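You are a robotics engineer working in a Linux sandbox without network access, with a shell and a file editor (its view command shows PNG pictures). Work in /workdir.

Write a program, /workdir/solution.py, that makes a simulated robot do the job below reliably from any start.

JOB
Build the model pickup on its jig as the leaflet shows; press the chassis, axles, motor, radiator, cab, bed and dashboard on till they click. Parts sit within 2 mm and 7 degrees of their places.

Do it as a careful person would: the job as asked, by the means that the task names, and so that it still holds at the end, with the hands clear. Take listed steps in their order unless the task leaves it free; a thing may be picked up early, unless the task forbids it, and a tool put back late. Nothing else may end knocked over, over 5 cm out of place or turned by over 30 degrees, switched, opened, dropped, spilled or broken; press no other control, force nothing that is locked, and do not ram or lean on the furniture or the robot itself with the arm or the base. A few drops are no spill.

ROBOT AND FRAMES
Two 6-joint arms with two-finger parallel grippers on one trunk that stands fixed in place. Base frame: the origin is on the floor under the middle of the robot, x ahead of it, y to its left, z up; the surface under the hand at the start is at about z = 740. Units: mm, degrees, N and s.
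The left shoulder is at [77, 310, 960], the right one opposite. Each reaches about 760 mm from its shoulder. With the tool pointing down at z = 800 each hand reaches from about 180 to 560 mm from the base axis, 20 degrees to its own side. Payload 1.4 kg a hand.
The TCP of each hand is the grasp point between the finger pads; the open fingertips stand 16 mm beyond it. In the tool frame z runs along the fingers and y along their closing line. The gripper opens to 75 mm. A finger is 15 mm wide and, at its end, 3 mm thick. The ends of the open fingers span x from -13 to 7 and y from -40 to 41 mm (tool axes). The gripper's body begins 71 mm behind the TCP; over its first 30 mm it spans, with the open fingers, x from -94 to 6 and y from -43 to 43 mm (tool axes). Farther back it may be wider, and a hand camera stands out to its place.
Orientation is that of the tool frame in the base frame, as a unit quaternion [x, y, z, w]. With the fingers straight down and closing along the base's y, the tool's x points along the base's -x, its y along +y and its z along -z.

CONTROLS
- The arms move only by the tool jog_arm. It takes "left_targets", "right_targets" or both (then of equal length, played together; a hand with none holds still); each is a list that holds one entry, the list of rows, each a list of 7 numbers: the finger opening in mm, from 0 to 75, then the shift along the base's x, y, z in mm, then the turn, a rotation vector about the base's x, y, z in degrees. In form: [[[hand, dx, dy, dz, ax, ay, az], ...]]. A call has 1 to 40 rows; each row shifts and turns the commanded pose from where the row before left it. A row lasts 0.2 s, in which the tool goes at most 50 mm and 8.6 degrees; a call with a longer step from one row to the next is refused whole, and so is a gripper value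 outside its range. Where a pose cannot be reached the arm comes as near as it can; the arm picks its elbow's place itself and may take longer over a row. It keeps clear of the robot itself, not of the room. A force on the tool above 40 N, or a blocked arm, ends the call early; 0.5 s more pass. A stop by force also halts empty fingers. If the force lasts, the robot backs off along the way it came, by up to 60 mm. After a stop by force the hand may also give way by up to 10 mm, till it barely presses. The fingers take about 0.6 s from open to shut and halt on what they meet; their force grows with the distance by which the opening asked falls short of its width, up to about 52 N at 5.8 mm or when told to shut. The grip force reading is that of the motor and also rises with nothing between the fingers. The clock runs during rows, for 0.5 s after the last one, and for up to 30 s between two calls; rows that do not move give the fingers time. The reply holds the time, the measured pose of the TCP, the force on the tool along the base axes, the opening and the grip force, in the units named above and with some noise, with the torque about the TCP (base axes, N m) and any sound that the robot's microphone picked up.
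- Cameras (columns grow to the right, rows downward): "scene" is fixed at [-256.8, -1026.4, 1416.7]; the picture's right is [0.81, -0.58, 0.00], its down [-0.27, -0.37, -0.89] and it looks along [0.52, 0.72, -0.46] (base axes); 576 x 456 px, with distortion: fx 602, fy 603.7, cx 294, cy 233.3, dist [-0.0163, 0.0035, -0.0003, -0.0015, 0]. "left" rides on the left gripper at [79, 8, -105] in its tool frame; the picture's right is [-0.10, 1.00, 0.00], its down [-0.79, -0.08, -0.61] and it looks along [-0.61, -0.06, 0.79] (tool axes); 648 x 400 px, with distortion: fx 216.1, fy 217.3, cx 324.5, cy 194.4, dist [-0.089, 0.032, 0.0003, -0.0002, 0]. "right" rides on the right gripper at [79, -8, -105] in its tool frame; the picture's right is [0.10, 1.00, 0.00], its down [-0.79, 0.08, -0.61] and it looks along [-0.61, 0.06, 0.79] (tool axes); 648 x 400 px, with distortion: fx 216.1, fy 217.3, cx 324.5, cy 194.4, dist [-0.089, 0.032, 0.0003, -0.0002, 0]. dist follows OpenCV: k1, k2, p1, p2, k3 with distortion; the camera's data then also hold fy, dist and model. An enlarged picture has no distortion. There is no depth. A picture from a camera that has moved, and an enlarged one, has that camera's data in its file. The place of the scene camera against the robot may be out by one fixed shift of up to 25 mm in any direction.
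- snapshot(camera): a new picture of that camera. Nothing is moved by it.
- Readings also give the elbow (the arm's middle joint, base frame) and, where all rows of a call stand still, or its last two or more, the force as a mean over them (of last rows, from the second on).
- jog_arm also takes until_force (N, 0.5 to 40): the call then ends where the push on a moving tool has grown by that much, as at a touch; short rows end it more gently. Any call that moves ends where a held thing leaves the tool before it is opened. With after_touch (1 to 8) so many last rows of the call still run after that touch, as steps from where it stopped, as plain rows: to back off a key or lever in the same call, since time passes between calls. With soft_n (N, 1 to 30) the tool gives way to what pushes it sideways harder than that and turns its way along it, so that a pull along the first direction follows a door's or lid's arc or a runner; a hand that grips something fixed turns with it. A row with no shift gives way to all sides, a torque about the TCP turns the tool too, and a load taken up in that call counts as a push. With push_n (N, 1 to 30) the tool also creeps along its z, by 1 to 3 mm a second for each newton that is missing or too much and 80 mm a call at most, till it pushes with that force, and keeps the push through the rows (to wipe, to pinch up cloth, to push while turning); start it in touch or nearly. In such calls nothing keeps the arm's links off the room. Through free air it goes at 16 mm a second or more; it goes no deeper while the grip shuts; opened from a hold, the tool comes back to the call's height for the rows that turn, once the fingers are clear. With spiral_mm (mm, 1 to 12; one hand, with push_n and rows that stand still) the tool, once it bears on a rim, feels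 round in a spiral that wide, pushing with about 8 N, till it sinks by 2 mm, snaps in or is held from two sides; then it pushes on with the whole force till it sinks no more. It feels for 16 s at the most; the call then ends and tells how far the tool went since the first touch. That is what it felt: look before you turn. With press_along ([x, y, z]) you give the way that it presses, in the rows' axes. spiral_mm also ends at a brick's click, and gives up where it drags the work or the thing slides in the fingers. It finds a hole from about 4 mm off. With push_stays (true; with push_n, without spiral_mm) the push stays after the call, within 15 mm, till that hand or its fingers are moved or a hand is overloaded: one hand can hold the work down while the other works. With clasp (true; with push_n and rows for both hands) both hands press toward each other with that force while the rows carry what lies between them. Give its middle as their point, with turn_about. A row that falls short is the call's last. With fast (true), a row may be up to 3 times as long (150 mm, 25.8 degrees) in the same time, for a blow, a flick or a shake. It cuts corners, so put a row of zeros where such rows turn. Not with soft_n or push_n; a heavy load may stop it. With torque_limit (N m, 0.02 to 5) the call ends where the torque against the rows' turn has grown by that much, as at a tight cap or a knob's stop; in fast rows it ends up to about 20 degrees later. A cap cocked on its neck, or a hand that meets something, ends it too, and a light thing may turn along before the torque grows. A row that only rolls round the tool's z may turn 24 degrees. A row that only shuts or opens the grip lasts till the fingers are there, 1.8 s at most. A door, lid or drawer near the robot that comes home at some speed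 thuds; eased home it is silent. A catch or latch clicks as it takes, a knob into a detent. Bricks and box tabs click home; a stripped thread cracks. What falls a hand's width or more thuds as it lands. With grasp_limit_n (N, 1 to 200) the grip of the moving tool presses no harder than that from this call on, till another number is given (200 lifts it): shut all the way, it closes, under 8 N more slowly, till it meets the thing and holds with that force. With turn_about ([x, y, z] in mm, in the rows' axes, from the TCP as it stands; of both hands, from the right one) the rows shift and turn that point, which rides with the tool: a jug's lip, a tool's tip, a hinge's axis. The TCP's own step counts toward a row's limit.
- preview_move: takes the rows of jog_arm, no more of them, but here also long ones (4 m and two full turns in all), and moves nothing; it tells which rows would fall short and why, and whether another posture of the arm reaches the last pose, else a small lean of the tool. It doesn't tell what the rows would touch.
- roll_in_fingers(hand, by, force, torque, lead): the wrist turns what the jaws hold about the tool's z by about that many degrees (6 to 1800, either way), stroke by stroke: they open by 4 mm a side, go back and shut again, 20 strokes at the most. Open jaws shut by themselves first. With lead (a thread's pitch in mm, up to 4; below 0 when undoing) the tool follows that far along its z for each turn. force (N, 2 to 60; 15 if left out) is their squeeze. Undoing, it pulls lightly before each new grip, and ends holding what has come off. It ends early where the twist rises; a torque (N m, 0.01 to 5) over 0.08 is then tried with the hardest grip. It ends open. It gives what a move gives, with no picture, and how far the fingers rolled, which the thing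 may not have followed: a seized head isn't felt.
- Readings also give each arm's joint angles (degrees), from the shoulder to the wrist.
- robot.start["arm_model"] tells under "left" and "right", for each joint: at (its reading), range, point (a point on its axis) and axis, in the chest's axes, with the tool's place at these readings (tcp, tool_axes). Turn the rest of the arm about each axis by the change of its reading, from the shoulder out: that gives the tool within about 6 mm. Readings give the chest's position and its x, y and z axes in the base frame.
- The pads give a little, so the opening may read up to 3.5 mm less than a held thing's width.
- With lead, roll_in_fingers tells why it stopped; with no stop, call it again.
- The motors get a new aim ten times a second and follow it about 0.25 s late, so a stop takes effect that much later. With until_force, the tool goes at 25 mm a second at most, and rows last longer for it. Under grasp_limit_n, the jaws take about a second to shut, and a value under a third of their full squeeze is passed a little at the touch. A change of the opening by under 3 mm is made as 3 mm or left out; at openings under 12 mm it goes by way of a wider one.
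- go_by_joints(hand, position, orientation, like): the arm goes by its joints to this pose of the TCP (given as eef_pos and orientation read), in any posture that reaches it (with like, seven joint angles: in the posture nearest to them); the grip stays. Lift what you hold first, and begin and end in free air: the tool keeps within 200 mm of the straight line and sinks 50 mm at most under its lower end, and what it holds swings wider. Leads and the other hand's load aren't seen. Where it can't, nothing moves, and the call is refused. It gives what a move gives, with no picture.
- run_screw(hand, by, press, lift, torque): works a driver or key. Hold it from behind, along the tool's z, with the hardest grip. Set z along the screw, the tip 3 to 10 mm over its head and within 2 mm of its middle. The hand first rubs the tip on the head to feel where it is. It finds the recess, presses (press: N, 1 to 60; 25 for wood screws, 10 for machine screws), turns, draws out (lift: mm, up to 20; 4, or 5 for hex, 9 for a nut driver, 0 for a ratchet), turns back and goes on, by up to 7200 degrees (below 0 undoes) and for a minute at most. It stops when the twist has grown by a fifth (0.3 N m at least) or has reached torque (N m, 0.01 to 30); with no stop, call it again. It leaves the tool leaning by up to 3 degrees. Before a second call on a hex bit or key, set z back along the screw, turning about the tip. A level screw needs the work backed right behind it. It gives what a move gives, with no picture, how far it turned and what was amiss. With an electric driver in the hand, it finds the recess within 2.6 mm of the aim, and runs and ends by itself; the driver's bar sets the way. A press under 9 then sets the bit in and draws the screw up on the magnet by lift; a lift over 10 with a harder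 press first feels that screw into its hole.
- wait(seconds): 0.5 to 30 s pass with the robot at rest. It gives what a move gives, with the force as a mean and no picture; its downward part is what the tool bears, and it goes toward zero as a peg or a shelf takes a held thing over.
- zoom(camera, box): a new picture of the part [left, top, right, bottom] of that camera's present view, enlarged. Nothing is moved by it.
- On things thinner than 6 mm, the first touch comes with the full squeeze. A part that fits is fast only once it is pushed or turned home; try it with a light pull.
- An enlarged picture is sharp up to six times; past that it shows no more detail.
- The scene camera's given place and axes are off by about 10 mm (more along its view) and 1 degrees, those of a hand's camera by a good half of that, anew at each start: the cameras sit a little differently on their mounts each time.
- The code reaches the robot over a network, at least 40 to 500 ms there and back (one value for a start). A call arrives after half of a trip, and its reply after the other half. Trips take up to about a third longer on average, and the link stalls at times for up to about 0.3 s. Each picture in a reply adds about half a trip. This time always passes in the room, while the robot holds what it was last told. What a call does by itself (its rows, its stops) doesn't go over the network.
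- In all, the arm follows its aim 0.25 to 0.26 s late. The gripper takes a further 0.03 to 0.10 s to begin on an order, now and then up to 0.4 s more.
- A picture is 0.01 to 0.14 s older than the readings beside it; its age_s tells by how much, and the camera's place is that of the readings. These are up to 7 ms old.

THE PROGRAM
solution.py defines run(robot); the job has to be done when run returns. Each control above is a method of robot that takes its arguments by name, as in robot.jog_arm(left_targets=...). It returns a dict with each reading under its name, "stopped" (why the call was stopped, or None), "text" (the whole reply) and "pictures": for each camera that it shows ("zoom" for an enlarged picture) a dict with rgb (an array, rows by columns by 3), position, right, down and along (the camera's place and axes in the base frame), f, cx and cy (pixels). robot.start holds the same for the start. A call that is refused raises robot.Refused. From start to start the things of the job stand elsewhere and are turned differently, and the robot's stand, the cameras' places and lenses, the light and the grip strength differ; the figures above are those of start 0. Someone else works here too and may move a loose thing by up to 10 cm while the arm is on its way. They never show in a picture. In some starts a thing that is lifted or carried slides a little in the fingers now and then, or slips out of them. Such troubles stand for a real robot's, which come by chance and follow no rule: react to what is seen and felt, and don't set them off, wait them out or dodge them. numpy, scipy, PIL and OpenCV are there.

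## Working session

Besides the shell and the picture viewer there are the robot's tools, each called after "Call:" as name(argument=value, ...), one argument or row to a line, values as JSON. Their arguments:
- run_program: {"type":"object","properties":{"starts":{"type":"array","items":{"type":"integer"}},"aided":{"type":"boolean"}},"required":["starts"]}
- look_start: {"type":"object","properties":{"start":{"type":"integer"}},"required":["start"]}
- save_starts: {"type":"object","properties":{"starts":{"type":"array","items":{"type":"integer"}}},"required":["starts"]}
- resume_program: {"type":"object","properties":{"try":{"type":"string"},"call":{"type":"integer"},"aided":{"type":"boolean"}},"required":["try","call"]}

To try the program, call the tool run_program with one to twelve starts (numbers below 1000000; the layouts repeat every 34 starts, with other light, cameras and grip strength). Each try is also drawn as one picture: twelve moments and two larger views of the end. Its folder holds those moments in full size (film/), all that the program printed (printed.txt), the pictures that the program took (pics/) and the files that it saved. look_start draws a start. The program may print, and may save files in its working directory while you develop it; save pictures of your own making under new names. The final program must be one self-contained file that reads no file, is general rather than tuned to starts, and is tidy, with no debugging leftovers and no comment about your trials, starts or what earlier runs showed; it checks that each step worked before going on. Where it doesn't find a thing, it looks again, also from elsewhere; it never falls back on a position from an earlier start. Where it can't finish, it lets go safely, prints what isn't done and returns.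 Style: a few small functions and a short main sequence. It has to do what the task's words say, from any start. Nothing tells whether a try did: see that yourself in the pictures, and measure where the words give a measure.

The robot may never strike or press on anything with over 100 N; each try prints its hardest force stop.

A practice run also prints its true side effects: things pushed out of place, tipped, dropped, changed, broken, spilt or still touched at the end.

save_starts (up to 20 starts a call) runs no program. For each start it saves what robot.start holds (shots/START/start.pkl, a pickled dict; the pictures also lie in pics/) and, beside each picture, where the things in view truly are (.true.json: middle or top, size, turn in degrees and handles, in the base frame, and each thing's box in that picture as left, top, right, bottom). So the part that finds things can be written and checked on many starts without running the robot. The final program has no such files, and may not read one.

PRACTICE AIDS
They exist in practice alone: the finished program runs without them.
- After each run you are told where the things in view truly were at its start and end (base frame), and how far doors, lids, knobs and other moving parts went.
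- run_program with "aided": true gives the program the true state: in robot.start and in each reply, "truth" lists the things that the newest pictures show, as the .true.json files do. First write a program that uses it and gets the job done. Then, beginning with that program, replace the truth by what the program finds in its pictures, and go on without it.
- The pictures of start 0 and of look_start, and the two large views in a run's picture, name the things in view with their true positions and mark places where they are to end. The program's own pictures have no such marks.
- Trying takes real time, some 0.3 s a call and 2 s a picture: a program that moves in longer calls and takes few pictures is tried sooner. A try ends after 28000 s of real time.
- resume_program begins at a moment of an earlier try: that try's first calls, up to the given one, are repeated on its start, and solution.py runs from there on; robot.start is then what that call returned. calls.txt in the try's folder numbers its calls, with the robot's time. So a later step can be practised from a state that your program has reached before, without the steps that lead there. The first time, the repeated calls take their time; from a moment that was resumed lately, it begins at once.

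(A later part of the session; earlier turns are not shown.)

```bash
cd /workdir; wc -l src/*.py; cat dev/arg.json
```

```text
   127 src/01_geometry.py
   173 src/02_views.py
   192 src/03_shapes.py
   124 src/04_parts.py
   286 src/05_arm.py
   132 src/06_fitting.py
   115 src/07_kinds.py
   196 src/08_bench.py
   250 src/09_finding.py
    72 src/10_survey.py
   225 src/11_planning.py
   389 src/12_handling.py
  2281 total
{"state":"040_start41/s0153.pkl","last":0}
```

```bash
cd /workdir; cat src/12_handling.py
```

```text
# ---------------------------------------------------------------- looking closely

def close_up(arm, view, shape, frame):
    """An enlarged picture of a shape, from where the view was just taken."""
    return arm.enlarge(view, view.pixels(apply(frame, shape.outline + 8 * unit(shape.outline - shape.middle))))


def look_closely(bench, thing, count):
    """Wide and enlarged pictures of a thing from so many sides, taken by the nearer arm if it can."""
    wide, close = [], []
    for arm in sorted(bench.arms, key=lambda arm: norm(apply(arm.calibration.base, shoulder(arm.side)) - thing.middle)):
        for distance in (140, 200):
            tools = bench.vantages(arm, [thing.middle], distance + thing.kind.shape.radius) if len(wide) < count else ()
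            for _ in range(count - len(wide) if len(tools) else 0):
                view = bench.go_and_look(arm, tools, thing.samples, wide, bench.around(thing))
                if view:
                    wide.append(view)
                    close.append(close_up(arm, view, thing.kind.shape, thing.pose))
    return wide + close


def inspect(bench, thing, count=2):
    """Makes sure how a thing lies, also if it has shifted a little; tells whether it is there."""
    kind = thing.kind
    others = [other for other in bench.things if other is not thing and (other.kind, kind) != (RACK, WHEEL)]
    for _ in range(3):
        views, middle, reach = look_closely(bench, thing, count), thing.middle[:2].round(), 50 + round(kind.shape.radius)
        space = Space(views, middle - reach, middle + reach)
        wanted = space.unexplained(others) & (norm(space.places - middle, axis=-1) < 40)
        guesses = [thing.pose] + [guess for _, guess in space.guesses(kind, wanted, 3)]
        guesses += [stepped(kind.shape, guess, np.r_[0, 0, 0, 180 * Z]) for guess in guesses if kind is not WHEEL]
        found = [examine(kind, guess, views, bench.around(thing), count) for guess in guesses]
        best = max(found, key=lambda one: one.evidence - 99 * any(clash(one, other) for other in others))
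        if best.quality < FAIR:
            return False
        shift, thing.pose, thing.quality = norm(best.middle - thing.middle), best.pose, best.quality
        if shift < 8:
            return True
    return False


def locate(bench, kind, near):
    """The thing of a kind, not yet built in, that lies nearest to a place. It has just been seen closely."""
    for _ in range(5):
        things = [thing for thing in bench.all_of(kind) if not thing.built_in]
        if not things:
            take_stock(bench)
            continue
        thing = min(things, key=lambda thing: norm(thing.middle - near))
        if inspect(bench, thing, 2 if thing.loose else 4):
            return thing
        bench.things.remove(thing)
        look_around(bench, thing.middle)
    raise Mishap(f"no {kind.name} is to be seen")


def in_axes(frame, *sigmas):
    """A doubt given along a frame's axes, in those of the world."""
    axes = np.kron(np.eye(2), frame[:3, :3])
    return axes @ doubt(*sigmas) @ axes.T


def fit_here(bench, arm, view, thing, spread):
    """Fits a thing to an enlargement of the view just taken; gives its pose and the share of its edges found."""
    close = close_up(arm, view, thing.kind.shape, thing.pose)
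    return fit(thing.kind.shape, thing.pose, [close], spread, bench.around(thing))[::2]


def see_load(bench, arm, view, sigmas, slip):
    """Finds the load in the fingers, with doubts along the tool's axes. Its pose there is taken over if it
    has changed by more than the slip, in mm or in two degrees."""
    load, shape = arm.load, arm.load.kind.shape
    load.pose = arm.tool @ arm.held
    views = [close_up(arm, view, shape, load.pose)]
    frame, _, support = fit(shape, load.pose, views, in_axes(arm.tool, *sigmas), bench.around(load))
    wider, _, wider_support = fit(shape, load.pose, views, in_axes(arm.tool, 4, 0.5, 4, 1, 10, 1), bench.around(load))
    if wider_support > support + 0.06:
        frame, support = wider, wider_support
    if support < POOR:
        raise Mishap("it has shifted in the fingers")
    step = step_to(load.pose @ pose(shape.middle), frame @ pose(shape.middle))
    if max(norm(step[:3]), norm(step[3:]) / 2) > slip:
        arm.hold(load, inv(arm.tool) @ frame)


def fit_truck(bench, guess, views, reach):
    """Fits the jig with all that is on it, flat on the mat; gives its pose and the share of its edges found."""
    truck = bench.truck
    group = Group([(thing.kind.shape, inv(truck[0].pose) @ thing.pose) for thing in truck])
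    return fit(group, guess, views, doubt(reach, reach, 0.05, 0.02, 0.02, reach / 2), bench.around(*truck))[::2]


def see_truck(bench, arm, view, slot):
    """Makes sure that the jig still stands where it stood, or follows it if it has slid a little."""
    close = arm.enlarge(view, view.pixels(apply(slot.place, 60 * np.array([X, Y, -X, -Y]))))
    frame, support = fit_truck(bench, slot.jig.pose, [close], 2)
    if support < POOR:
        bench.truck_lost = True
        raise Mishap("the jig has moved")
    trust = 1 if norm(step_to(slot.place, frame @ slot.on_jig)[:3]) > 1 else 0.5
    bench.move_truck(moved(slot.jig.pose, trust * step_to(slot.jig.pose, frame)))


def find_truck(bench):
    """Finds the jig anew, with the parts on it."""
    jig = bench.truck[0]
    low, high = jig.middle[:2].round() - 220, jig.middle[:2].round() + 220
    views = look_over(bench, low, high, 3, ())
    space = Space(views, low, high)
    guesses = [jig.pose] + [guess @ flip for _, guess in space.guesses(JIG, space.seen, 3) for flip in TWO_WAYS]
    fits = [fit_truck(bench, guess, best_views(views, Thing(JIG, guess).samples, 4), 4) for guess in guesses]
    frame, support = max(fits, key=lambda found: np.nan_to_num(found[1]))
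    if not support > FAIR:
        raise Mishap("the jig is not to be seen")
    bench.move_truck(frame)
    bench.move_truck(fit_truck(bench, jig.pose, look_closely(bench, jig, 4), 1)[0])
    bench.truck_lost = False


# ---------------------------------------------------------------- handling parts

SLIDING = 1.5, 0.2, 1.5, 0.3, 3, 0.3


def let_go(arm, opening):
    """Opens the fingers and draws them back."""
    if arm.load:
        arm.release()
    arm.grip(opening)
    arm.straight(arm.tool @ pose(-STAND_OFF * Z), stride=10)


def pick(bench, move):
    """Takes a part up."""
    arm, part = move.arm, move.part
    part.pose, arm.opening = move.source, move.openings[0]
    bench.travel(arm, part.pose @ move.grip @ pose(-STAND_OFF * Z))
    frame, support = fit_here(bench, arm, arm.look(), part, doubt(1, 1, 0.3, 0.5, 0.5, 1))
    if support < POOR or norm(frame[:3, 3] - part.pose[:3, 3]) > 3:
        raise Mishap("it is no longer where it was")
    part.pose, tool = frame, frame @ move.grip
    try:
        arm.straight(tool @ pose(-5 * Z), stride=8, rest=2)
        if not arm.creep(tool, -tool[:3, 2], 1, 1.2):
            raise Mishap("the fingers met something")
        arm.grip(0)
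        if abs(arm.gap - move.width + 1) > 3:
            raise Mishap("the fingers did not close on it as they should")
        arm.hold(part, moved(pose(), step_to(pose(), inv(arm.tool) @ tool) * (1, 0, 1, 0, 1, 0)) @ inv(move.grip))
        see_load(bench, arm, arm.look(), (0.4, 0.8, 0.4, 0.7, 0.7, 1), 0)
    except Mishap:
        let_go(arm, move.openings[0])
        raise
    arm.straight(moved(arm.tool, LIFT * Z))


def set_down(bench, arm, tool, opening):
    """Leaves the load on the mat, with the tool in about a pose."""
    part = arm.load
    bench.travel(arm, moved(tool, LIFT * Z))
    try:
        see_load(bench, arm, arm.look(), SLIDING, 1.5)
    except Mishap:
        tool = moved(tool, 5 * Z)
    else:
        tool = moved(tool, -min(room_below(part.kind.shape.outline, tool @ arm.held), room_below(hand_shape(opening).outline, tool) - 1) * Z)
    arm.straight(moved(tool, 5 * Z), stride=8, rest=2)
    arm.creep(tool, Z, 2, 1.2)
    let_go(arm, opening)
    part.pose = settled(part.kind, part.pose)


def settled(kind, frame):
    """The pose in which a part comes to rest when it is let go in this one."""
    rests = np.array([rest for rest, _ in kind.rests])[:, None] @ kind.turns
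    up = max(rests[..., 2, :3].reshape(-1, 3), key=lambda up: up @ frame[2, :3])
    frame = stepped(kind.shape, frame, np.r_[0, 0, 0, Rotation.align_vectors([Z], [frame[:3, :3] @ up])[0].as_rotvec(degrees=True)])
    return moved(frame, -room_below(kind.shape.outline, frame) * Z)


class Push:
    """A push against a slot's way, from the tool's present pose. It is to bring a point that rides with the tool to a goal."""

    def __init__(self, arm, slot, rider, goal):
        self.arm, self.slot, self.rider, self.goal = arm, slot, rider, goal
        self.lead, self.clicks, self.force = arm.lead, arm.clicks, 0
        self.end = moved(arm.tool, -self.height * slot.way)

    @property
    def off(self):
        return apply(self.arm.tool, self.rider) - self.goal

    @property
    def height(self):
        """How far there is to go; the readings tell less by what the links bend."""
        return self.off @ self.slot.way + FLEX * self.force

    def aim(self, height, force=0, stride=8, sway=(0 * Z,)):
        """Aims so that the tool, held up at a height, pushes with a force, while it sways through some offsets."""
        postures = self.arm.joints(moved(self.end, (height - FLEX * force) * self.slot.way + np.array(sway))) + self.lead
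        self.arm.through([self.arm.pushing(q, -force * self.slot.way, self.goal) for q in postures], stride=stride)
        self.force = force
        self.slot.clicked |= self.slot.clicks and self.arm.clicks > self.clicks

    def seek(self, tips):
        """Rubs a part over the tips of its pegs, steering it toward them; tells whether it slid on."""
        way, force = self.slot.way, self.slot.forces[0]
        circle = self.slot.around(np.arange(9) * 60) * np.c_[[0.5, 1, 1, 1, 1, 1, 1, 0.5, 0]]
        self.aim(tips - 1.5, stride=2)
        self.aim(tips - 1.5, force, stride=4)
        for radius in (3, 4) if way[2] > 0.5 else (2.5, 3, 3.5, 4, 4.5):
            if tips - 2.7 < self.height < tips + 3:
                self.end = moved(self.end, -0.8 * (self.off - way * (self.off @ way)))
                self.aim(tips - 1.5, force, 6, radius * circle)
        return self.height <= tips - 2.7

    def press(self):
        """Pushes harder step by step, till the part clicks or has gone as far as it can."""
        for force in self.slot.forces[1:]:
            if not self.slot.clicked and norm(self.arm.force) < 35 and self.height > -3:
                self.aim(min(self.height, 3), force)

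    def ease(self):
        self.arm.straight(moved(self.arm.tool, FLEX * self.force * self.slot.way))


def enter(arm, slot, target):
    """Brings the load from before its slot onto the pegs and presses it home; tells whether it went on."""
    def tool_at(height):
        return moved(target, height * slot.way) @ inv(arm.held)

    arm.straight(tool_at(LIFT - 4), stride=5)
    arm.creep(tool_at(LIFT - 8), slot.way, 1, 2)
    arm.look()
    arm.creep(tool_at(slot.depth + 2), slot.way, 0.55, 2)
    push = Push(arm, slot, arm.held[:3, 3], target[:3, 3])
    entered = push.seek(slot.depth)
    if entered:
        push.press()
    push.ease()
    if not entered:
        arm.straight(tool_at(LIFT), stride=8)
    return entered


def mount(bench, slot, move):
    """Puts the load into its slot."""
    arm, part, turned = move.arm, move.part, inv(slot.place) @ move.target
    bench.travel(arm, moved(move.target, LIFT * slot.way) @ inv(arm.held))
    for k, offset in enumerate(np.r_[np.zeros((2, 3)), slot.around(np.arange(6) * 140)]):
        view = arm.look()
        see_load(bench, arm, view, SLIDING, 0 if k else 1.5)
        see_truck(bench, arm, view, slot)
        slid = step_to(pose(), arm.held @ move.grip)
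        if norm(slid[:3]) > 5 or norm(slid[3:]) > 10:
            raise Mishap("it has slid in the fingers")
        if enter(arm, slot, moved(slot.place @ turned, offset)):
            let_go(arm, move.openings[1])
            slot.part, part.pose, part.built_in = part, slot.place @ turned, True
            return
    raise Mishap("it does not go onto its pegs")


def press_home(bench, slot):
    """Presses the part in a slot with the shut fingertips."""
    arm, tool = plan_press(bench, slot)
    if abs(arm.tool[2, 3] - tool[2, 3]) < 60:
        bench.travel(arm, moved(arm.tool, 30 * Z))
    arm.opening = 0
    bench.travel(arm, moved(tool, 25 * slot.way))
    arm.look()
    arm.straight(moved(tool, 12 * slot.way), stride=8)
    arm.creep(moved(tool, 7 * slot.way), slot.way, 1.5, 2)
    spot = apply(slot.place, slot.spot)
    push = Push(arm, slot, apply(inv(tool), spot), spot)
    push.aim(-1, stride=3)
    push.press()
    push.ease()
    slot.presses += 1
    arm.straight(moved(tool, 25 * slot.way), stride=10)


def height_in(bench, slot):
    """How far the part in a slot stands proud. If it is out of the slot, it counts as loose again."""
    part, along = slot.part, abs(slot.way)
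    spread = doubt(*(0.4 + 2 * along), 1.5, 1.5, 1.5)
    arm = min(bench.arms, key=lambda arm: norm(arm.tool[:3, 3] - part.middle))
    frame, support = part.pose, 0
    if norm(arm.tool[:3, 3] - part.middle) < 120:
        view = arm.look()
        see_truck(bench, arm, view, slot)
        frame, support = fit_here(bench, arm, view, part, spread)
    step = step_to(part.pose, frame)
    if not (support > FAIR and norm(step[:3]) < 1.3):
        views = look_closely(bench, part, 3)
        frame, _, support = fit(part.kind.shape, part.pose, views[len(views) // 2:], spread + doubt(1.5, 1.5, 1.5, 3, 3, 3), bench.around(part))
        step = step_to(part.pose, frame)
    height = step[:3] @ slot.way
    tilt = norm(np.cross(step[3:], slot.way) if part.kind is WHEEL else step[3:])
    if support < POOR or height > slot.depth - 1.5 or norm(step[:3] - height * slot.way) > 2.5 or tilt > 10:
        slot.part, part.pose, part.built_in = None, frame, False
        raise Mishap("it is not in its place")
    return height


# ---------------------------------------------------------------- the job

def carry(bench, move, slot=None):
    """Makes a move, into the slot if one is given. If it fails, the part is put back."""
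    arm = move.arm
    try:
        pick(bench, move)
        if slot:
            mount(bench, slot, move)
        else:
            set_down(bench, arm, move.target @ move.grip, move.openings[1])
    except Mishap:
        bench.failed_moves.append(move)
        if arm.load:
            set_down(bench, arm, plan_put_back(bench, move), move.openings[0])
        raise


def make_room(bench, part, slot):
    """Sets aside a loose part that stands in the way of another, or of its slot."""
    def distance(other):
        return min(room_from([other], thing.samples).min() for thing in (part, Thing(part.kind, slot.place)))

    near = sorted((other for other in bench.things if other.loose and other is not part and distance(other) < 110), key=distance)
    near.sort(key=lambda other: plan(bench, part, slot.place @ part.kind.turns, slot.way, [other]) is None)
    for other in near:
        move = inspect(bench, other) and plan(bench, other, resting_poses(bench, other))
        if move:
            return carry(bench, move)
    raise Mishap("the fingers find no way to take it")


def advance(bench, slot):
    """Does the next thing that it takes to fill a slot; tells whether its part is home."""
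    if bench.truck_lost:
        find_truck(bench)
    elif slot.part is None:
        part = locate(bench, slot.kind, slot.place[:3, 3])
        move = plan(bench, part, slot.place @ slot.kind.turns, slot.way)
        if move:
            carry(bench, move, slot if move.last else None)
        else:
            make_room(bench, part, slot)
    elif slot.clicked or height_in(bench, slot) < 1.4 and (not slot.clicks or slot.presses >= 3):
        return True
    else:
        press_home(bench, slot)
    return False


def fill(bench, slot):
    """Gets a part home in a slot, coping with what goes wrong on the way; tells whether it is."""
    for _ in range(14):
        try:
            if advance(bench, slot):
                return True
        except Mishap as mishap:
            print(f"{slot.kind.name}: {mishap}")
    return False


def build(bench):
    """Builds the pickup; gives the slots that are not filled."""
    take_stock(bench, get_bearings(bench))
    jig = locate(bench, JIG, 0)
    jig.pose = settled(JIG, jig.pose)
    slots = leaflet_steps(jig)
    for k, slot in enumerate(slots):
        if not fill(bench, slot):
            return slots[k:]
    return [slot for slot in slots if not fill(bench, slot)]


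def run(robot):
    bench = Bench([Arm(robot, "right"), Arm(robot, "left")])
    try:
        undone = ", ".join(slot.kind.name for slot in build(bench))
        print(f"Not built in: {undone}." if undone else "The pickup is built.")
        for arm in bench.arms:
            bench.park(arm)
    except Mishap as mishap:
        print(f"The pickup is not built: {mishap}.")
```

```bash
cd /workdir; cat src/11_planning.py
```

```text
# ---------------------------------------------------------------- planning grips

STAND_OFF, LIFT, REGRIP_COST = 35, 31, 12


def pad_area(shape, tool, width):
    """The smaller of the two areas in which the pads bear on a shape."""
    x, y, z = apply(inv(tool), shape.skin[:, :3]).T
    under = (z < 16) & (z > -13) & (x < 6) & (x > -7 + 0.86 * (z - 16))
    return min(shape.skin[under & (abs(side * y - width / 2) < 0.8), 6].sum() for side in (1, -1))


@lru_cache(None)
def grips_of(kind):
    """All ways to hold a kind of part: the tool's poses in its frame, the widths and the costs."""
    found = []
    for axis, width, cost, *places in kind.grips:
        frame, hand = pose(rotation=Rotation.align_vectors([axis], [Y])[0].as_matrix()), hand_shape(round(width + 2))
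        for place, angle, flip in itertools.product(places, range(0, 360, 10), TWO_WAYS):
            for depth in (17.5, 15, 12.5, 8, 3):
                tool = pose(place) @ frame @ spin(1, angle) @ flip @ pose((1, 0, -depth))
                if room_in(hand, tool, kind.shape.cloud, 1) < 0.3:
                    break
                area = pad_area(kind.shape, tool, width)
                found += [(tool, width, cost + 100 / area)] if area >= 20 else []
    return tuple(map(np.array, zip(*found)))


@lru_cache(None)
def releases_of(kind):
    """The steady rests of a kind of part; for each of them and each grip, the tool's pose in which to let it go,
    and the cost. A hand that would lean far lets it go tipped or just above the mat, so that it falls into its rest."""
    rests, steadiness = map(np.array, zip(*[rest for k, rest in enumerate(kind.rests) if k == 0 or rest[1] > 15]))
    grips = grips_of(kind)[0]
    tools = rests[:, None] @ grips
    tilt = np.clip(lean_of(tools) - 30, 0, np.minimum(0.65 * steadiness, 28)[:, None])
    tools = pose(rotation=turn(tilt[..., None] * unit(np.cross(Z, tools[..., :3, 2])))) @ tools
    part, hand = (apply(frames, shape.outline)[..., 2].min(-1) for frames, shape in ((tools @ inv(grips), kind.shape), (tools, hand_shape(40))))
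    fall = np.maximum(part - hand + 1.5, 0)
    costs = np.where(fall < 7, fall + tilt / 8 + 20 * tools[..., 2, 1] ** 2, np.inf)
    return rests, moved(tools, (fall - part)[..., None] * Z), costs


def lean_of(tools):
    return np.degrees(np.arccos(-tools[..., 2, 2].clip(-1, 1)))


class Stage:
    """For some poses of a part and all its grips: the tool's poses, and what they cost each arm."""

    def __init__(self, bench, kind, points, tools, costs=0, way=Z, care=1):
        self.arms, self.shape, self.points, self.tools, self.way = bench.arms, kind.shape, points, tools, way
        self.grips, self.widths, _ = grips_of(kind)
        self.costs, self.openings = np.full((len(tools), len(self.arms), len(self.grips)), np.inf), {}
        lean = lean_of(tools)
        costs = costs + care * ((lean / 35) ** 2 + (lean / 45) ** 4)
        where, which = np.nonzero((lean < 72) & np.isfinite(costs))
        clear = room_below(hand_shape(40).outline, tools[where, which]) > 1.2
        where, which = where[clear], which[clear]
        for k, arm in enumerate(self.arms):
            margin = np.min([arm.margin(near) for near in self.near(tools[where, which])], 0)
            self.costs[where, k, which] = np.where(margin > 2, costs[where, which] + 5 * np.exp(-margin.clip(0) / 5), np.inf)

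    def near(self, tools):
        """The tool's poses at the part, drawn back empty, and lifted with it."""
        return tools, tools @ pose(-STAND_OFF * Z), moved(tools, LIFT * self.way)

    def check(self, where, arm, which):
        """Adds the cost of a lack of room, and finds the opening that leaves most; tells whether that was news."""
        if (where, arm, which) in self.openings:
            return False
        tool, width, part = self.tools[where, which], self.widths[which], inv(self.grips[which])
        at, back, lifted = self.near(tool)
        points = self.points[((self.points - apply(tool, (0, 0, -60))) ** 2).sum(1) < 170 ** 2]
        room = min(*(room_in(hand_shape(round(width)), frame, points, 6) for frame in (at, (at + lifted) / 2, lifted)),
                   room_in(self.shape, lifted @ part, points, 6), room_at_trunk(self.arms[arm], np.array([at, back, lifted])).min() - 1.5)
        opened, points = (-np.inf, 0), np.r_[points, apply(tool @ part, self.shape.cloud)]
        for opening in sorted({min(OPEN, round(width + 2 * slack)) for slack in (7, 4, 2.5, 1.5)}, reverse=True):
            hand = hand_shape(opening)
            if room > 0.5 and opened[0] < min(room, (opening - width) / 2):
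                opened = max(opened, (min(room, *(room_in(hand, frame, points, 6) for frame in (at, (at + back) / 2, back))), opening))
        room = min(opened[0], room_below(hand_shape(max(opened[1], round(width))).outline, tool) + 1.5)
        self.costs[where, arm, which] += 8 * np.exp(-room / 1.5) if room > 0.5 else np.inf
        self.openings[where, arm, which] = opened[1]
        return True

    def check_all(self):
        for entry in np.argwhere(np.isfinite(self.costs)):
            self.check(*entry)


@dataclass
class Move:
    """A part is taken in one pose and left in another; the openings are those of the fingers there."""
    part: Thing
    arm: Arm
    grip: np.ndarray
    width: float
    source: np.ndarray
    target: np.ndarray
    openings: tuple
    last: bool


def cheapest_route(grip_costs, start, goal, leave=None, take=None):
    """The cost of the cheapest route, and its stops as (stage, pose, arm, grip)."""
    arrival = goal.costs.min(0) + grip_costs
    values, stations = [arrival], []
    for _ in range(3 if leave else 0):
        stations.append((take.costs + values[-1]).min((1, 2)) + REGRIP_COST)
        values.append(np.minimum(arrival, (leave.costs + stations[-1][:, None, None]).min(0) + grip_costs))
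    totals = start.costs + values.pop()
    where, *how = np.unravel_index(totals.argmin(), totals.shape)
    route = [(start, where, *how)]
    while stations:
        onward, after = leave.costs[:, how[0], how[1]] + stations.pop(), values.pop()
        if onward.min() >= goal.costs[:, how[0], how[1]].min():
            break
        where = onward.argmin()
        route.append((leave, where, *how))
        how = np.unravel_index((take.costs[where] + after).argmin(), after.shape)
        route.append((take, where, *how))
    return totals.min(), route + [(goal, goal.costs[:, how[0], how[1]].argmin(), *how)]


def checked_route(grip_costs, *stages):
    while True:
        cost, route = cheapest_route(grip_costs, *stages)
        if cost == np.inf or not any([stage.check(*entry) for stage, *entry in route]):
            return cost, route


def free_spots(bench, part, count=7):
    """Roomy spots on the mat within easy reach, away from the jig."""
    spots = np.array([(x, y, 0.0) for x in range(30, 331, 15) for y in range(-330, 331, 15)])
    room = cKDTree(bench.points(part)[:, :2]).query(spots[:, :2])[0] - part.kind.shape.radius
    ahead = apply(inv(bench.arms[0].calibration.base), spots)[:, 0]
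    worth = np.minimum(room, 60) - 0.1 * abs(ahead - 370) - 100 * (room < 12) - (90 - room_from(bench.all_of(JIG), spots)).clip(0) / 2
    found = []
    while len(found) < count and worth.max() > -70:
        found.append(spots[worth.argmax()])
        worth[norm(spots - found[-1], axis=1) < 100] = -100
    return np.array(found).reshape(-1, 3)


def on_the_mat(bench, part, points):
    """The stages in which a part is left at free spots of the mat, and taken up there again."""
    kind, places = part.kind, spin(2, np.arange(0, 360, 30), free_spots(bench, part)[:, None]).reshape(-1, 1, 1, 4, 4)
    rests, tools, costs = releases_of(kind)
    leave, take = ((places @ some).reshape(-1, *tools.shape[1:]) for some in (tools, rests[:, None] @ grips_of(kind)[0]))
    return Stage(bench, kind, points, leave, np.tile(costs, (len(places), 1))), Stage(bench, kind, points, take)


def grip_costs_now(bench, kind):
    """What each grip costs each arm; those like one that failed cost more."""
    grips, _, costs = grips_of(kind)
    costs = np.tile(costs, (len(bench.arms), 1))
    for move in bench.failed_moves:
        if move.part.kind is kind:
            apart = np.min([norm(step_to(alike @ move.grip, grips), axis=1) for alike in kind.turns], 0) / 25
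            costs += np.outer([6 if arm is move.arm else 2 for arm in bench.arms], np.exp(-apart ** 2))
    return costs


def first_move(bench, part, route, last):
    (start, first, arm, which), (stage, second, _, _) = route[:2]
    grip = start.grips[which]
    return Move(part, bench.arms[arm], grip, start.widths[which], start.tools[first, which] @ inv(grip), stage.tools[second, which] @ inv(grip),
                (start.openings[first, arm, which], stage.openings[second, arm, which]), last)


def plan(bench, part, slot, without=()):
    """The first move on the cheapest route of a part to a slot, by way of the mat if need be; or None."""
    kind, points = part.kind, bench.points(part, *without)
    grips, grip_costs = kind.turns[:, None] @ grips_of(kind)[0], grip_costs_now(bench, kind)
    start, goal = Stage(bench, kind, points, part.pose @ grips), Stage(bench, kind, points, slot.place @ grips, way=slot.way, care=2)
    cost, route = checked_route(grip_costs, start, goal)
    if cost > REGRIP_COST + 5:
        start.check_all(), goal.check_all()
        cost, route = checked_route(grip_costs, start, goal, *on_the_mat(bench, part, points))
    return first_move(bench, part, route, len(route) == 2) if cost < np.inf else None


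def plan_aside(bench, part):
    """A move of a part to a free spot of the mat, or None."""
    kind, points = part.kind, bench.points(part)
    start = Stage(bench, kind, points, part.pose @ kind.turns[:, None] @ grips_of(kind)[0])
    start.check_all()
    cost, route = checked_route(grip_costs_now(bench, kind), start, on_the_mat(bench, part, points)[0])
    return first_move(bench, part, route, False) if cost < np.inf else None


def plan_put_back(bench, move):
    """The tool's pose in which to leave a part after a move has failed: held as it was found, at a roomy spot on the mat."""
    arm, points = move.arm, bench.points(move.part)
    lying = moved(move.source, -np.r_[move.source[:2, 3], apply(move.source, move.part.kind.shape.outline)[:, 2].min()])
    spots = np.r_[free_spots(bench, move.part), [move.source[:3, 3] * (1, 1, 0)]]
    frames = (spin(2, np.arange(0, 360, 30), spots[:, None]) @ lying).reshape(-1, 4, 4)

    def room(frame):
        tool = frame @ move.grip
        return min(room_in(move.part.kind.shape, frame, points, 15), room_in(hand_shape(move.openings[0]), tool, points, 15),
                   room_at_trunk(arm, tool), arm.margin(tool), arm.margin(moved(tool, LIFT * Z)))

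    return max(frames, key=room) @ move.grip


def plan_press(bench, slot):
    """An arm, and the pose in which its shut fingertips touch the part in a slot."""
    yaw, lean = np.array(list(itertools.product(range(-165, 181, 15), range(-30, 41, 10)))).T
    tools, hand, points = tool_down((0, 0, 0), yaw, lean), hand_shape(0), bench.points()
    tips = apply(tools, hand.corners[hand.corners[:, 2] > 15])
    reach = ((tips - tips.mean(1, keepdims=True)) @ slot.way).min(1, keepdims=True)
    tools = moved(tools, apply(slot.place, slot.spot) - tips.mean(1) - reach * slot.way)
    margins = np.array([np.minimum(arm.margin(tools), arm.margin(moved(tools, 25 * slot.way))) for arm in bench.arms])
    costs = np.where(margins > 2, 5 * np.exp(-margins.clip(0) / 5) + (lean / 20) ** 2, np.inf)
    for k in np.flatnonzero(np.isfinite(costs).any(0)):
        room = min(room_in(hand, moved(tools[k], height * slot.way), points, 5) for height in (5, 15, 25))
        costs[:, k] += 8 * np.exp(-room / 1.5) if room > 1 else np.inf
    if costs.min() == np.inf:
        raise Mishap("no finger gets at it")
    arm, k = np.unravel_index(costs.argmin(), costs.shape)
    return bench.arms[arm], tools[k]
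```

```bash
cd /workdir; cat src/07_kinds.py src/08_bench.py
```

```text
# ---------------------------------------------------------------- kinds of things and how they can lie

ONE_WAY, TWO_WAYS = spin(2, [0]), spin(2, [0, 180])
ROUND = (spin(1, np.arange(0, 360, 15)) @ TWO_WAYS[:, None]).reshape(-1, 4, 4)


@dataclass(eq=False)
class Kind:
    """A kind of thing. The turns leave it as it is; a grip is (closing axis, width, cost, places between the pads)."""
    name: str
    shape: Shape
    count: int = 1
    turns: np.ndarray = field(default_factory=lambda: ONE_WAY)
    grips: tuple = ()

    @cached_property
    def weight_middle(self):
        return np.average(self.shape.middles, 0, [solid.hull.volume for solid in self.shape.solids])

    @cached_property
    def rests(self):
        """Its poses at rest on a flat top, upright first, each with the tilt at which it topples."""
        hull, middle, found = ConvexHull(self.shape.corners), self.weight_middle, []
        for down in np.r_[[-Z], np.unique(hull.equations[:, :3].round(3), axis=0)]:
            rest = pose(rotation=Rotation.align_vectors([-Z], [down])[0].as_matrix())
            corners = apply(rest, self.shape.outline)
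            rest[:3, 3] = -np.r_[apply(rest, middle)[:2], corners[:, 2].min()]
            corners = apply(rest, self.shape.outline)
            foot = cv2.convexHull(corners[corners[:, 2] < 0.25, :2].astype(np.float32))
            found.append((rest, np.degrees(np.arctan2(cv2.pointPolygonTest(foot, (0, 0), True), apply(rest, middle)[2]))))
        rests = found[:1]
        for rest, steadiness in sorted(found[1:], key=lambda item: -item[1]) if self.grips else ():
            if steadiness > 7 and all(((other @ self.turns)[:, 2, :3] @ rest[2, :3]).max() < 0.95 for other, _ in rests):
                rests.append((rest, steadiness))
        return rests


JIG = Kind("jig", jig_shape())
RACK = Kind("rack", rack_shape(), turns=TWO_WAYS)
LEAFLET = Kind("leaflet", leaflet_shape())
CHASSIS = Kind("chassis", chassis_shape(), grips=((Y, 43.6, 0, (0, 0, 6)), (Y, 43.6, 2, (-20, 0, 6), (20, 0, 6))))
AXLE = Kind("axle", axle_shape(), 2, TWO_WAYS, ((X, 11.8, 0, (0, 0, 6)), (X, 11.8, 1, (0, -10, 6), (0, 10, 6)), (Z, 9.8, 1, (0, 0, 4.9))))
WHEEL = Kind("wheel", wheel_shape(), 4, ROUND, ((X, 46, 0, (0, 0, 0)),))
MOTOR = Kind("motor", motor_shape(), grips=((X, 41.6, 0, (0, 0, 20)), (Y, 43, 5, (0, 0, 17))))
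RADIATOR = Kind("radiator", radiator_shape(), grips=((X, 9.1, 0, (0, 0, 30)), (Y, 35.6, 1, (0, 0, 9), (0, 0, 13)),
                                                     (Z, 40.8, 4, (0, 0, 20.4))))
CAB = Kind("cab", cab_shape(), grips=((Y, 60, 0, (0, 0, 18)), (X, 65.8, 2, (0, 0, 20)), (X, 2.7, 3, (-31.5, 0, 21)),
                                      (X, 18.1, 3, (23.9, 0, 21))))
SEAT = Kind("seat", seat_shape(), 2, grips=((turn((0, -5.5, 0)) @ X, 6.8, 0, (-10, 0, 28.5)), (X, 23.8, 3, (0, 0, 7)),
                                            (Y, 22, 1, (-10, 0, 28.5), (-9, 0, 18), (0, 0, 7)), (Z, 12.5, 3, (4, 0, 6.2))))
DASHBOARD = Kind("dashboard", dashboard_shape(), grips=((Y, 57.2, 0, (0, 0, 6)), (X, 17.6, 0.5, (0, -3, 6), (0, -9, 6))))
WINDSHIELD = Kind("windshield", windshield_shape(), 1, TWO_WAYS, ((X, 11.6, 0, (0, 0, 5.3)), (Y, 53.2, 1, (0, 0, 5.3)),
                                                                  (Y, 52.6, 4, (0, 0, 14))))
BED = Kind("bed", bed_shape(), grips=((Y, 56, 0, (0, 0, 20)), (Y, 56, 1, (15, 0, 20)), (X, 59.8, 1, (0, 0, 18)),
                                      (X, 2.9, 3, (-28.4, 0, 22))))
TANK = Kind("tank", tank_shape(), 1, TWO_WAYS, ((Y, 38, 0, (0, 0, 17.5)), (X, 20.6, 1, (0, 0, 17.5))))
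ROLL_BAR = Kind("roll bar", roll_bar_shape(), 1, TWO_WAYS, ((Y, 45.4, 0, (0, 0, 27), (0, 0, 17)), (X, 5.4, 2, (0, -15, 37), (0, 15, 37)),
                                                            (X, 13, 2, (0, 0, 5.5))))
BUMPER = Kind("bumper", bumper_shape(), 2, grips=((X, 11.6, 0, (0, 0, 6)), (Y, 66, 1, (0, 0, 6), (4, 0, 6)), (Z, 11.4, 1, (0, 0, 5.7))))
PARTS = [CHASSIS, AXLE, WHEEL, MOTOR, RADIATOR, CAB, SEAT, DASHBOARD, WINDSHIELD, BED, TANK, ROLL_BAR, BUMPER]


@dataclass(eq=False)
class Slot:
    """A part's place on the jig. It slides in along an axis by the depth; at the spot a finger can press it home."""
    jig: object
    kind: Kind
    on_jig: np.ndarray
    spot: tuple
    clicks: bool = False
    axis: np.ndarray = field(default_factory=lambda: Z)
    depth: float = 6
    part: object = None
    clicked: bool = False
    presses: int = 0

    @property
    def place(self):
        return self.jig.pose @ self.on_jig

    @property
    def way(self):
        """The direction in which its part comes off."""
        return self.jig.pose[:3, :3] @ self.axis

    def around(self, angles):
        """Directions across its way."""
        return Rotation.align_vectors([self.way], [Z])[0].apply(spin(2, angles)[..., :3, 0])

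    @property
    def forces(self):
        """The steps by which the push on its part rises. Sideways the jig stands only a light one."""
        return (7, 10, 15, 20, 25, 30, 34) if self.clicks else (7, 12) if self.axis[2] else (2.5, 2.5, 4)


def leaflet_steps(jig):
    """The slots on the jig, in the leaflet's order."""
    chassis = pose((0, 0, 32.1))
    cab, bed = chassis @ pose((-13, 0, 10)), chassis @ pose((-79, 0, 10))
    return [Slot(jig, *step) for step in (
        (CHASSIS, chassis, (-10, 18, 10), True),
        *((AXLE, chassis @ pose((x, 0, 10)), (0, 0, 9.8), True) for x in (98, -88)),
        *((WHEEL, chassis @ pose((x, 42 * side, 15.3)), (0, 8.2 * side, 0), False, side * Y, 16) for x in (98, -88) for side in (1, -1)),
        (MOTOR, chassis @ pose((47, 0, 10)), (0, 0, 38), True),
        (RADIATOR, chassis @ pose((81, 0, 10)), (0, 0, 40.8), True),
        (CAB, cab, (0, 0, 9.2), True),
        *((SEAT, cab @ pose((-15, y, 9.1)), (3, 0, 12.5)) for y in (13.5, -13.5)),
        (DASHBOARD, cab @ pose((24, 0, 28)), (0, 0, 10), True),
        (WINDSHIELD, cab @ pose((24, 0, 38)), (0, 0, 31.1)),
        (BED, bed, (3, 0, 16.2), True),
        (TANK, bed @ pose((-11, 0, 16.3)), (0, 0, 30.1)),
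        (ROLL_BAR, bed @ pose((18, 0, 16.3)), (0, 0, 45.9)),
        *((BUMPER, chassis @ spin(2, yaw) @ pose((117, 0, 10)), (0, 0, 11.4)) for yaw in (0, 180)))]


# ---------------------------------------------------------------- the bench and the room on it

@dataclass(eq=False)
class Thing:
    kind: Kind
    pose: np.ndarray
    quality: float = 0.0
    built_in: bool = False

    @property
    def loose(self):
        return self.kind in PARTS and not self.built_in

    @property
    def samples(self):
        """Some points all over it."""
        return apply(self.pose, self.kind.shape.cloud[::len(self.kind.shape.cloud) // 30])

    @property
    def middle(self):
        return apply(self.pose, self.kind.shape.middle)

    @property
    def evidence(self):
        """How much of the pictures it explains; parts stand upright more often than not."""
        eyes = apply(inv(self.pose), self.middle + 500 * (spin(2, [0, 120, 240]) @ spin(1, 30))[:, :3, 2])
        length = np.mean([self.kind.shape.seen_edges(eye)[:, 3].sum() for eye in eyes])
        return (self.quality - 0.4 + 0.04 * (self.pose[2, 2] > 0.9)) * length ** 0.6

    @property
    def footprint(self):
        return cv2.convexHull(apply(self.pose, self.kind.shape.outline)[:, :2].astype(np.float32))[:, 0]

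    @property
    def heights(self):
        return np.percentile(apply(self.pose, self.kind.shape.outline)[:, 2], (0, 100))


def on_mat(points, margin):
    return (abs(points[..., 0] - MAT_DEPTH / 2) < MAT_DEPTH / 2 + margin) & (abs(points[..., 1]) < MAT_HALF_WIDTH + margin)


def ground(points):
    """Height of the mat or the table under points."""
    return np.where(on_mat(points, 3), 0.0, -MAT_THICKNESS)


def room_in(shape, frame, points, reach):
    """How near the points come to a shape, up to the reach."""
    local = apply(inv(frame), points)
    near = ((local > shape.corners.min(0) - reach) & (local < shape.corners.max(0) + reach)).all(1)
    return shape.depth(local[near], reach).min(initial=reach)


def room_below(corners, frames):
    points = apply(frames, corners)
    return (points[..., 2] - ground(points)).min(-1)


def arm_balls(arm, q):
    """Middles of balls of 55 mm that cover the forearm."""
    frames = links(arm.side, q)
    elbow, wrist = (apply(arm.calibration.base, frames[k][..., :3, 3]) for k in (2, 3))
    return np.stack([wrist + share * (elbow - wrist) for share in (0, 0.25, 0.5)], -2)


def room_at_trunk(arm, tools):
    """How near the hand comes to the shelf on which the arms stand."""
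    points = apply(inv(arm.calibration.base) @ tools, np.r_[hand_shape(50).outline, hand_shape(50).edges[::25, :3]])
    return np.minimum(np.maximum(points[..., 0] - 162, points[..., 2] - 858), points[..., 0] - 130).min(-1)


def room_from(things, spots):
    """How far spots lie outside of the things' footprints."""
    footprints = [thing.footprint for thing in things]
    return np.array([min((-cv2.pointPolygonTest(footprint, tuple(spot), True) for footprint in footprints), default=99)
                     for spot in spots[:, :2].tolist()])


def parked(arm):
    """The tool's pose, in the base frame, when the arm is out of the way."""
    return tool_down((250, -430 * arm.side, 1000))


class Bench:
    """What stands on the table, and the arms' ways over it."""
    LIFTS = (-99, 0), (50, 0), (80, 0), (115, 0), (150, 0), (50, 40), (115, 50), (150, 100), (200, 150)

    def __init__(self, arms):
        self.arms = arms
        self.things, self.clutter, self.failed_moves, self.truck_lost = [], np.zeros((0, 3)), [], False

    def all_of(self, kind):
        return [thing for thing in self.things if thing.kind is kind]

    @property
    def truck(self):
        """The jig and the parts on it."""
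        return self.all_of(JIG) + [thing for thing in self.things if thing.built_in]

    def move_truck(self, frame):
        jig, *parts = self.truck
        for part in parts:
            part.pose = frame @ inv(jig.pose) @ part.pose
        jig.pose = frame

    def missing(self, kinds):
        counts = {kind: kind.count - len(self.all_of(kind)) for kind in kinds}
        return {kind: count for kind, count in counts.items() if count > 0}

    def around(self, *but):
        return [(thing.kind.shape, thing.pose) for thing in self.things if thing not in but]

    def points(self, *but):
        return np.vstack([self.clutter, *(apply(frame, shape.cloud) for shape, frame in self.around(*but))])

    def room_on_way(self, arm, postures, points, shapes):
        """The least room of the arm and of the shapes at its tool in these postures."""
        tools, least = arm.calibration.tool(postures, 0), 15.0
        for tool, balls in zip(tools, arm_balls(arm, postures)):
            for shape, held in shapes:
                high = points[points[:, 2] > apply(tool @ held, shape.outline)[:, 2].min() - least]
                least = min(least, room_in(shape, tool @ held, high, least), room_below(shape.outline, tool @ held))
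            high = points[points[:, 2] > balls[:, 2].min() - 70]
            least = min(least, norm(high[:, None] - balls, axis=2).min(initial=np.inf) - 55)
        return min(least, room_at_trunk(arm, tools).min())

    def way_to(self, arm, tool):
        """The postures on the lowest way that leaves room; a long one leads over anything that may have been moved."""
        points, start, goal, ways = self.points(arm.load), arm.q, arm.exact_joints(tool), []
        needed = self.room_on_way(arm, np.array([start, goal]), points, arm.shapes()) - 1
        for height, inward in self.LIFTS[int(norm(step_to(arm.tool, tool)[:2]) > 60):]:
            stops = [start, *(arm.raised(q, height, inward) for q in (start, goal)), goal]
            postures = np.vstack([np.linspace(a, b, int(abs(b - a).max() / 2.5) + 2) for a, b in zip(stops, stops[1:])])
            if joint_margin(postures).min() > min(0, joint_margin(start) - 1):
                ways.append((self.room_on_way(arm, postures, points, arm.shapes()), stops))
                if ways[-1][0] >= needed:
                    break
        room, stops = max(ways, key=lambda way: way[0], default=(-np.inf, None))
        if room < min(needed - 1, 2):
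            raise Mishap("the arm has no free way")
        return [q for last, q in zip(stops, stops[1:]) if abs(q - last).max() > 0.01] or [goal]

    def travel(self, arm, tool, alone=False):
        """Moves an arm through free air to a pose, with the other one out of the way."""
        for other in self.arms:
            if other is not arm and not alone:
                self.park(other)
        if not any(arm.through(self.way_to(arm, tool), rest=2, stride=stride) for stride in (30 if arm.load else 40, 15)):
            raise Mishap("the arm was held up on its way")
        arm.anchor()

    def park(self, arm):
        if norm(arm.reading[:3, 3] - parked(arm)[:3, 3]) > 50:
            self.travel(arm, arm.calibration.base @ parked(arm), alone=True)

    def vantages(self, arm, spots, distance):
        """Reachable tool poses in which the camera looks at one of the spots past the fingers."""
        angles = np.array(list(itertools.product(range(-165, 180, 15), range(-45, 60, 15), (-30, 0, 30))))
        tools = tool_down((0, 0, 0), *angles.T)
        cameras = tools @ arm.calibration.mount
        places = np.array(spots)[:, None] - apply(cameras, [distance * unit(np.array([0, -0.45, 1]))])[:, 0]
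        tools = pose(places, tools[:, :3, :3]).reshape(-1, 4, 4)
        tools = tools[(arm.margin(tools) > 5) & ((inv(arm.calibration.base) @ tools @ arm.calibration.mount)[:, 0, 3] > 175)]
        return tools[(room_at_trunk(arm, tools) > 15) & (room_below(hand_shape(OPEN).outline, tools) > 50)]

    def go_and_look(self, arm, tools, spots, views, around=()):
        """Takes a picture from the one of the poses that adds most to what the views show of the spots."""
        cameras = tools @ arm.calibration.mount
        worth, ways = worth_of_sight(cameras, spots)
        for view in views:
            known, known_ways = worth_of_sight(view.camera[None], spots)
            worth *= 1 - 0.95 * np.minimum(known, 1) * np.exp(5 * ((ways * known_ways).sum(-1) - 1))
        worth = worth.mean(1) * (1 - abs(arm.rough_joints(tools) - arm.q).max(1, initial=0) / 600)
        points, shapes, checked = self.points(), [*arm.shapes(), (hand_shape(OPEN), pose())], set()
        while worth.max(initial=0) > 0:
            k = worth.argmax()
            if k in checked:
                self.travel(arm, tools[k])
                if arm.opening != OPEN:
                    arm.grip(OPEN)
                return arm.look()
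            checked.add(k)
            roomy = self.room_on_way(arm, arm.joints(tools[k:k + 1]), points, shapes) >= 15
            worth[k] *= roomy and min(1, 1.2 * unhidden(spots, cameras[k, :3, 3], around).mean())
        return None


def worth_of_sight(cameras, spots):
    """How well cameras see spots (steeply, from near by, and clear of the hand), and from which directions."""
    local, ways = apply(inv(cameras), spots), unit(cameras[:, None, :3, 3] - spots)
    x, y = np.moveaxis(local[..., :2] / np.maximum(local[..., 2:], 1), -1, 0)
    free = (abs(x) < 1.4) & (y > -0.85) & (y < np.where(abs(x) > 0.9, 0.8, -0.05))
    return free * np.clip((ways[..., 2] - 0.4) / 0.35, 0, 1) * 300 / np.maximum(norm(local, axis=-1), 250), ways
```

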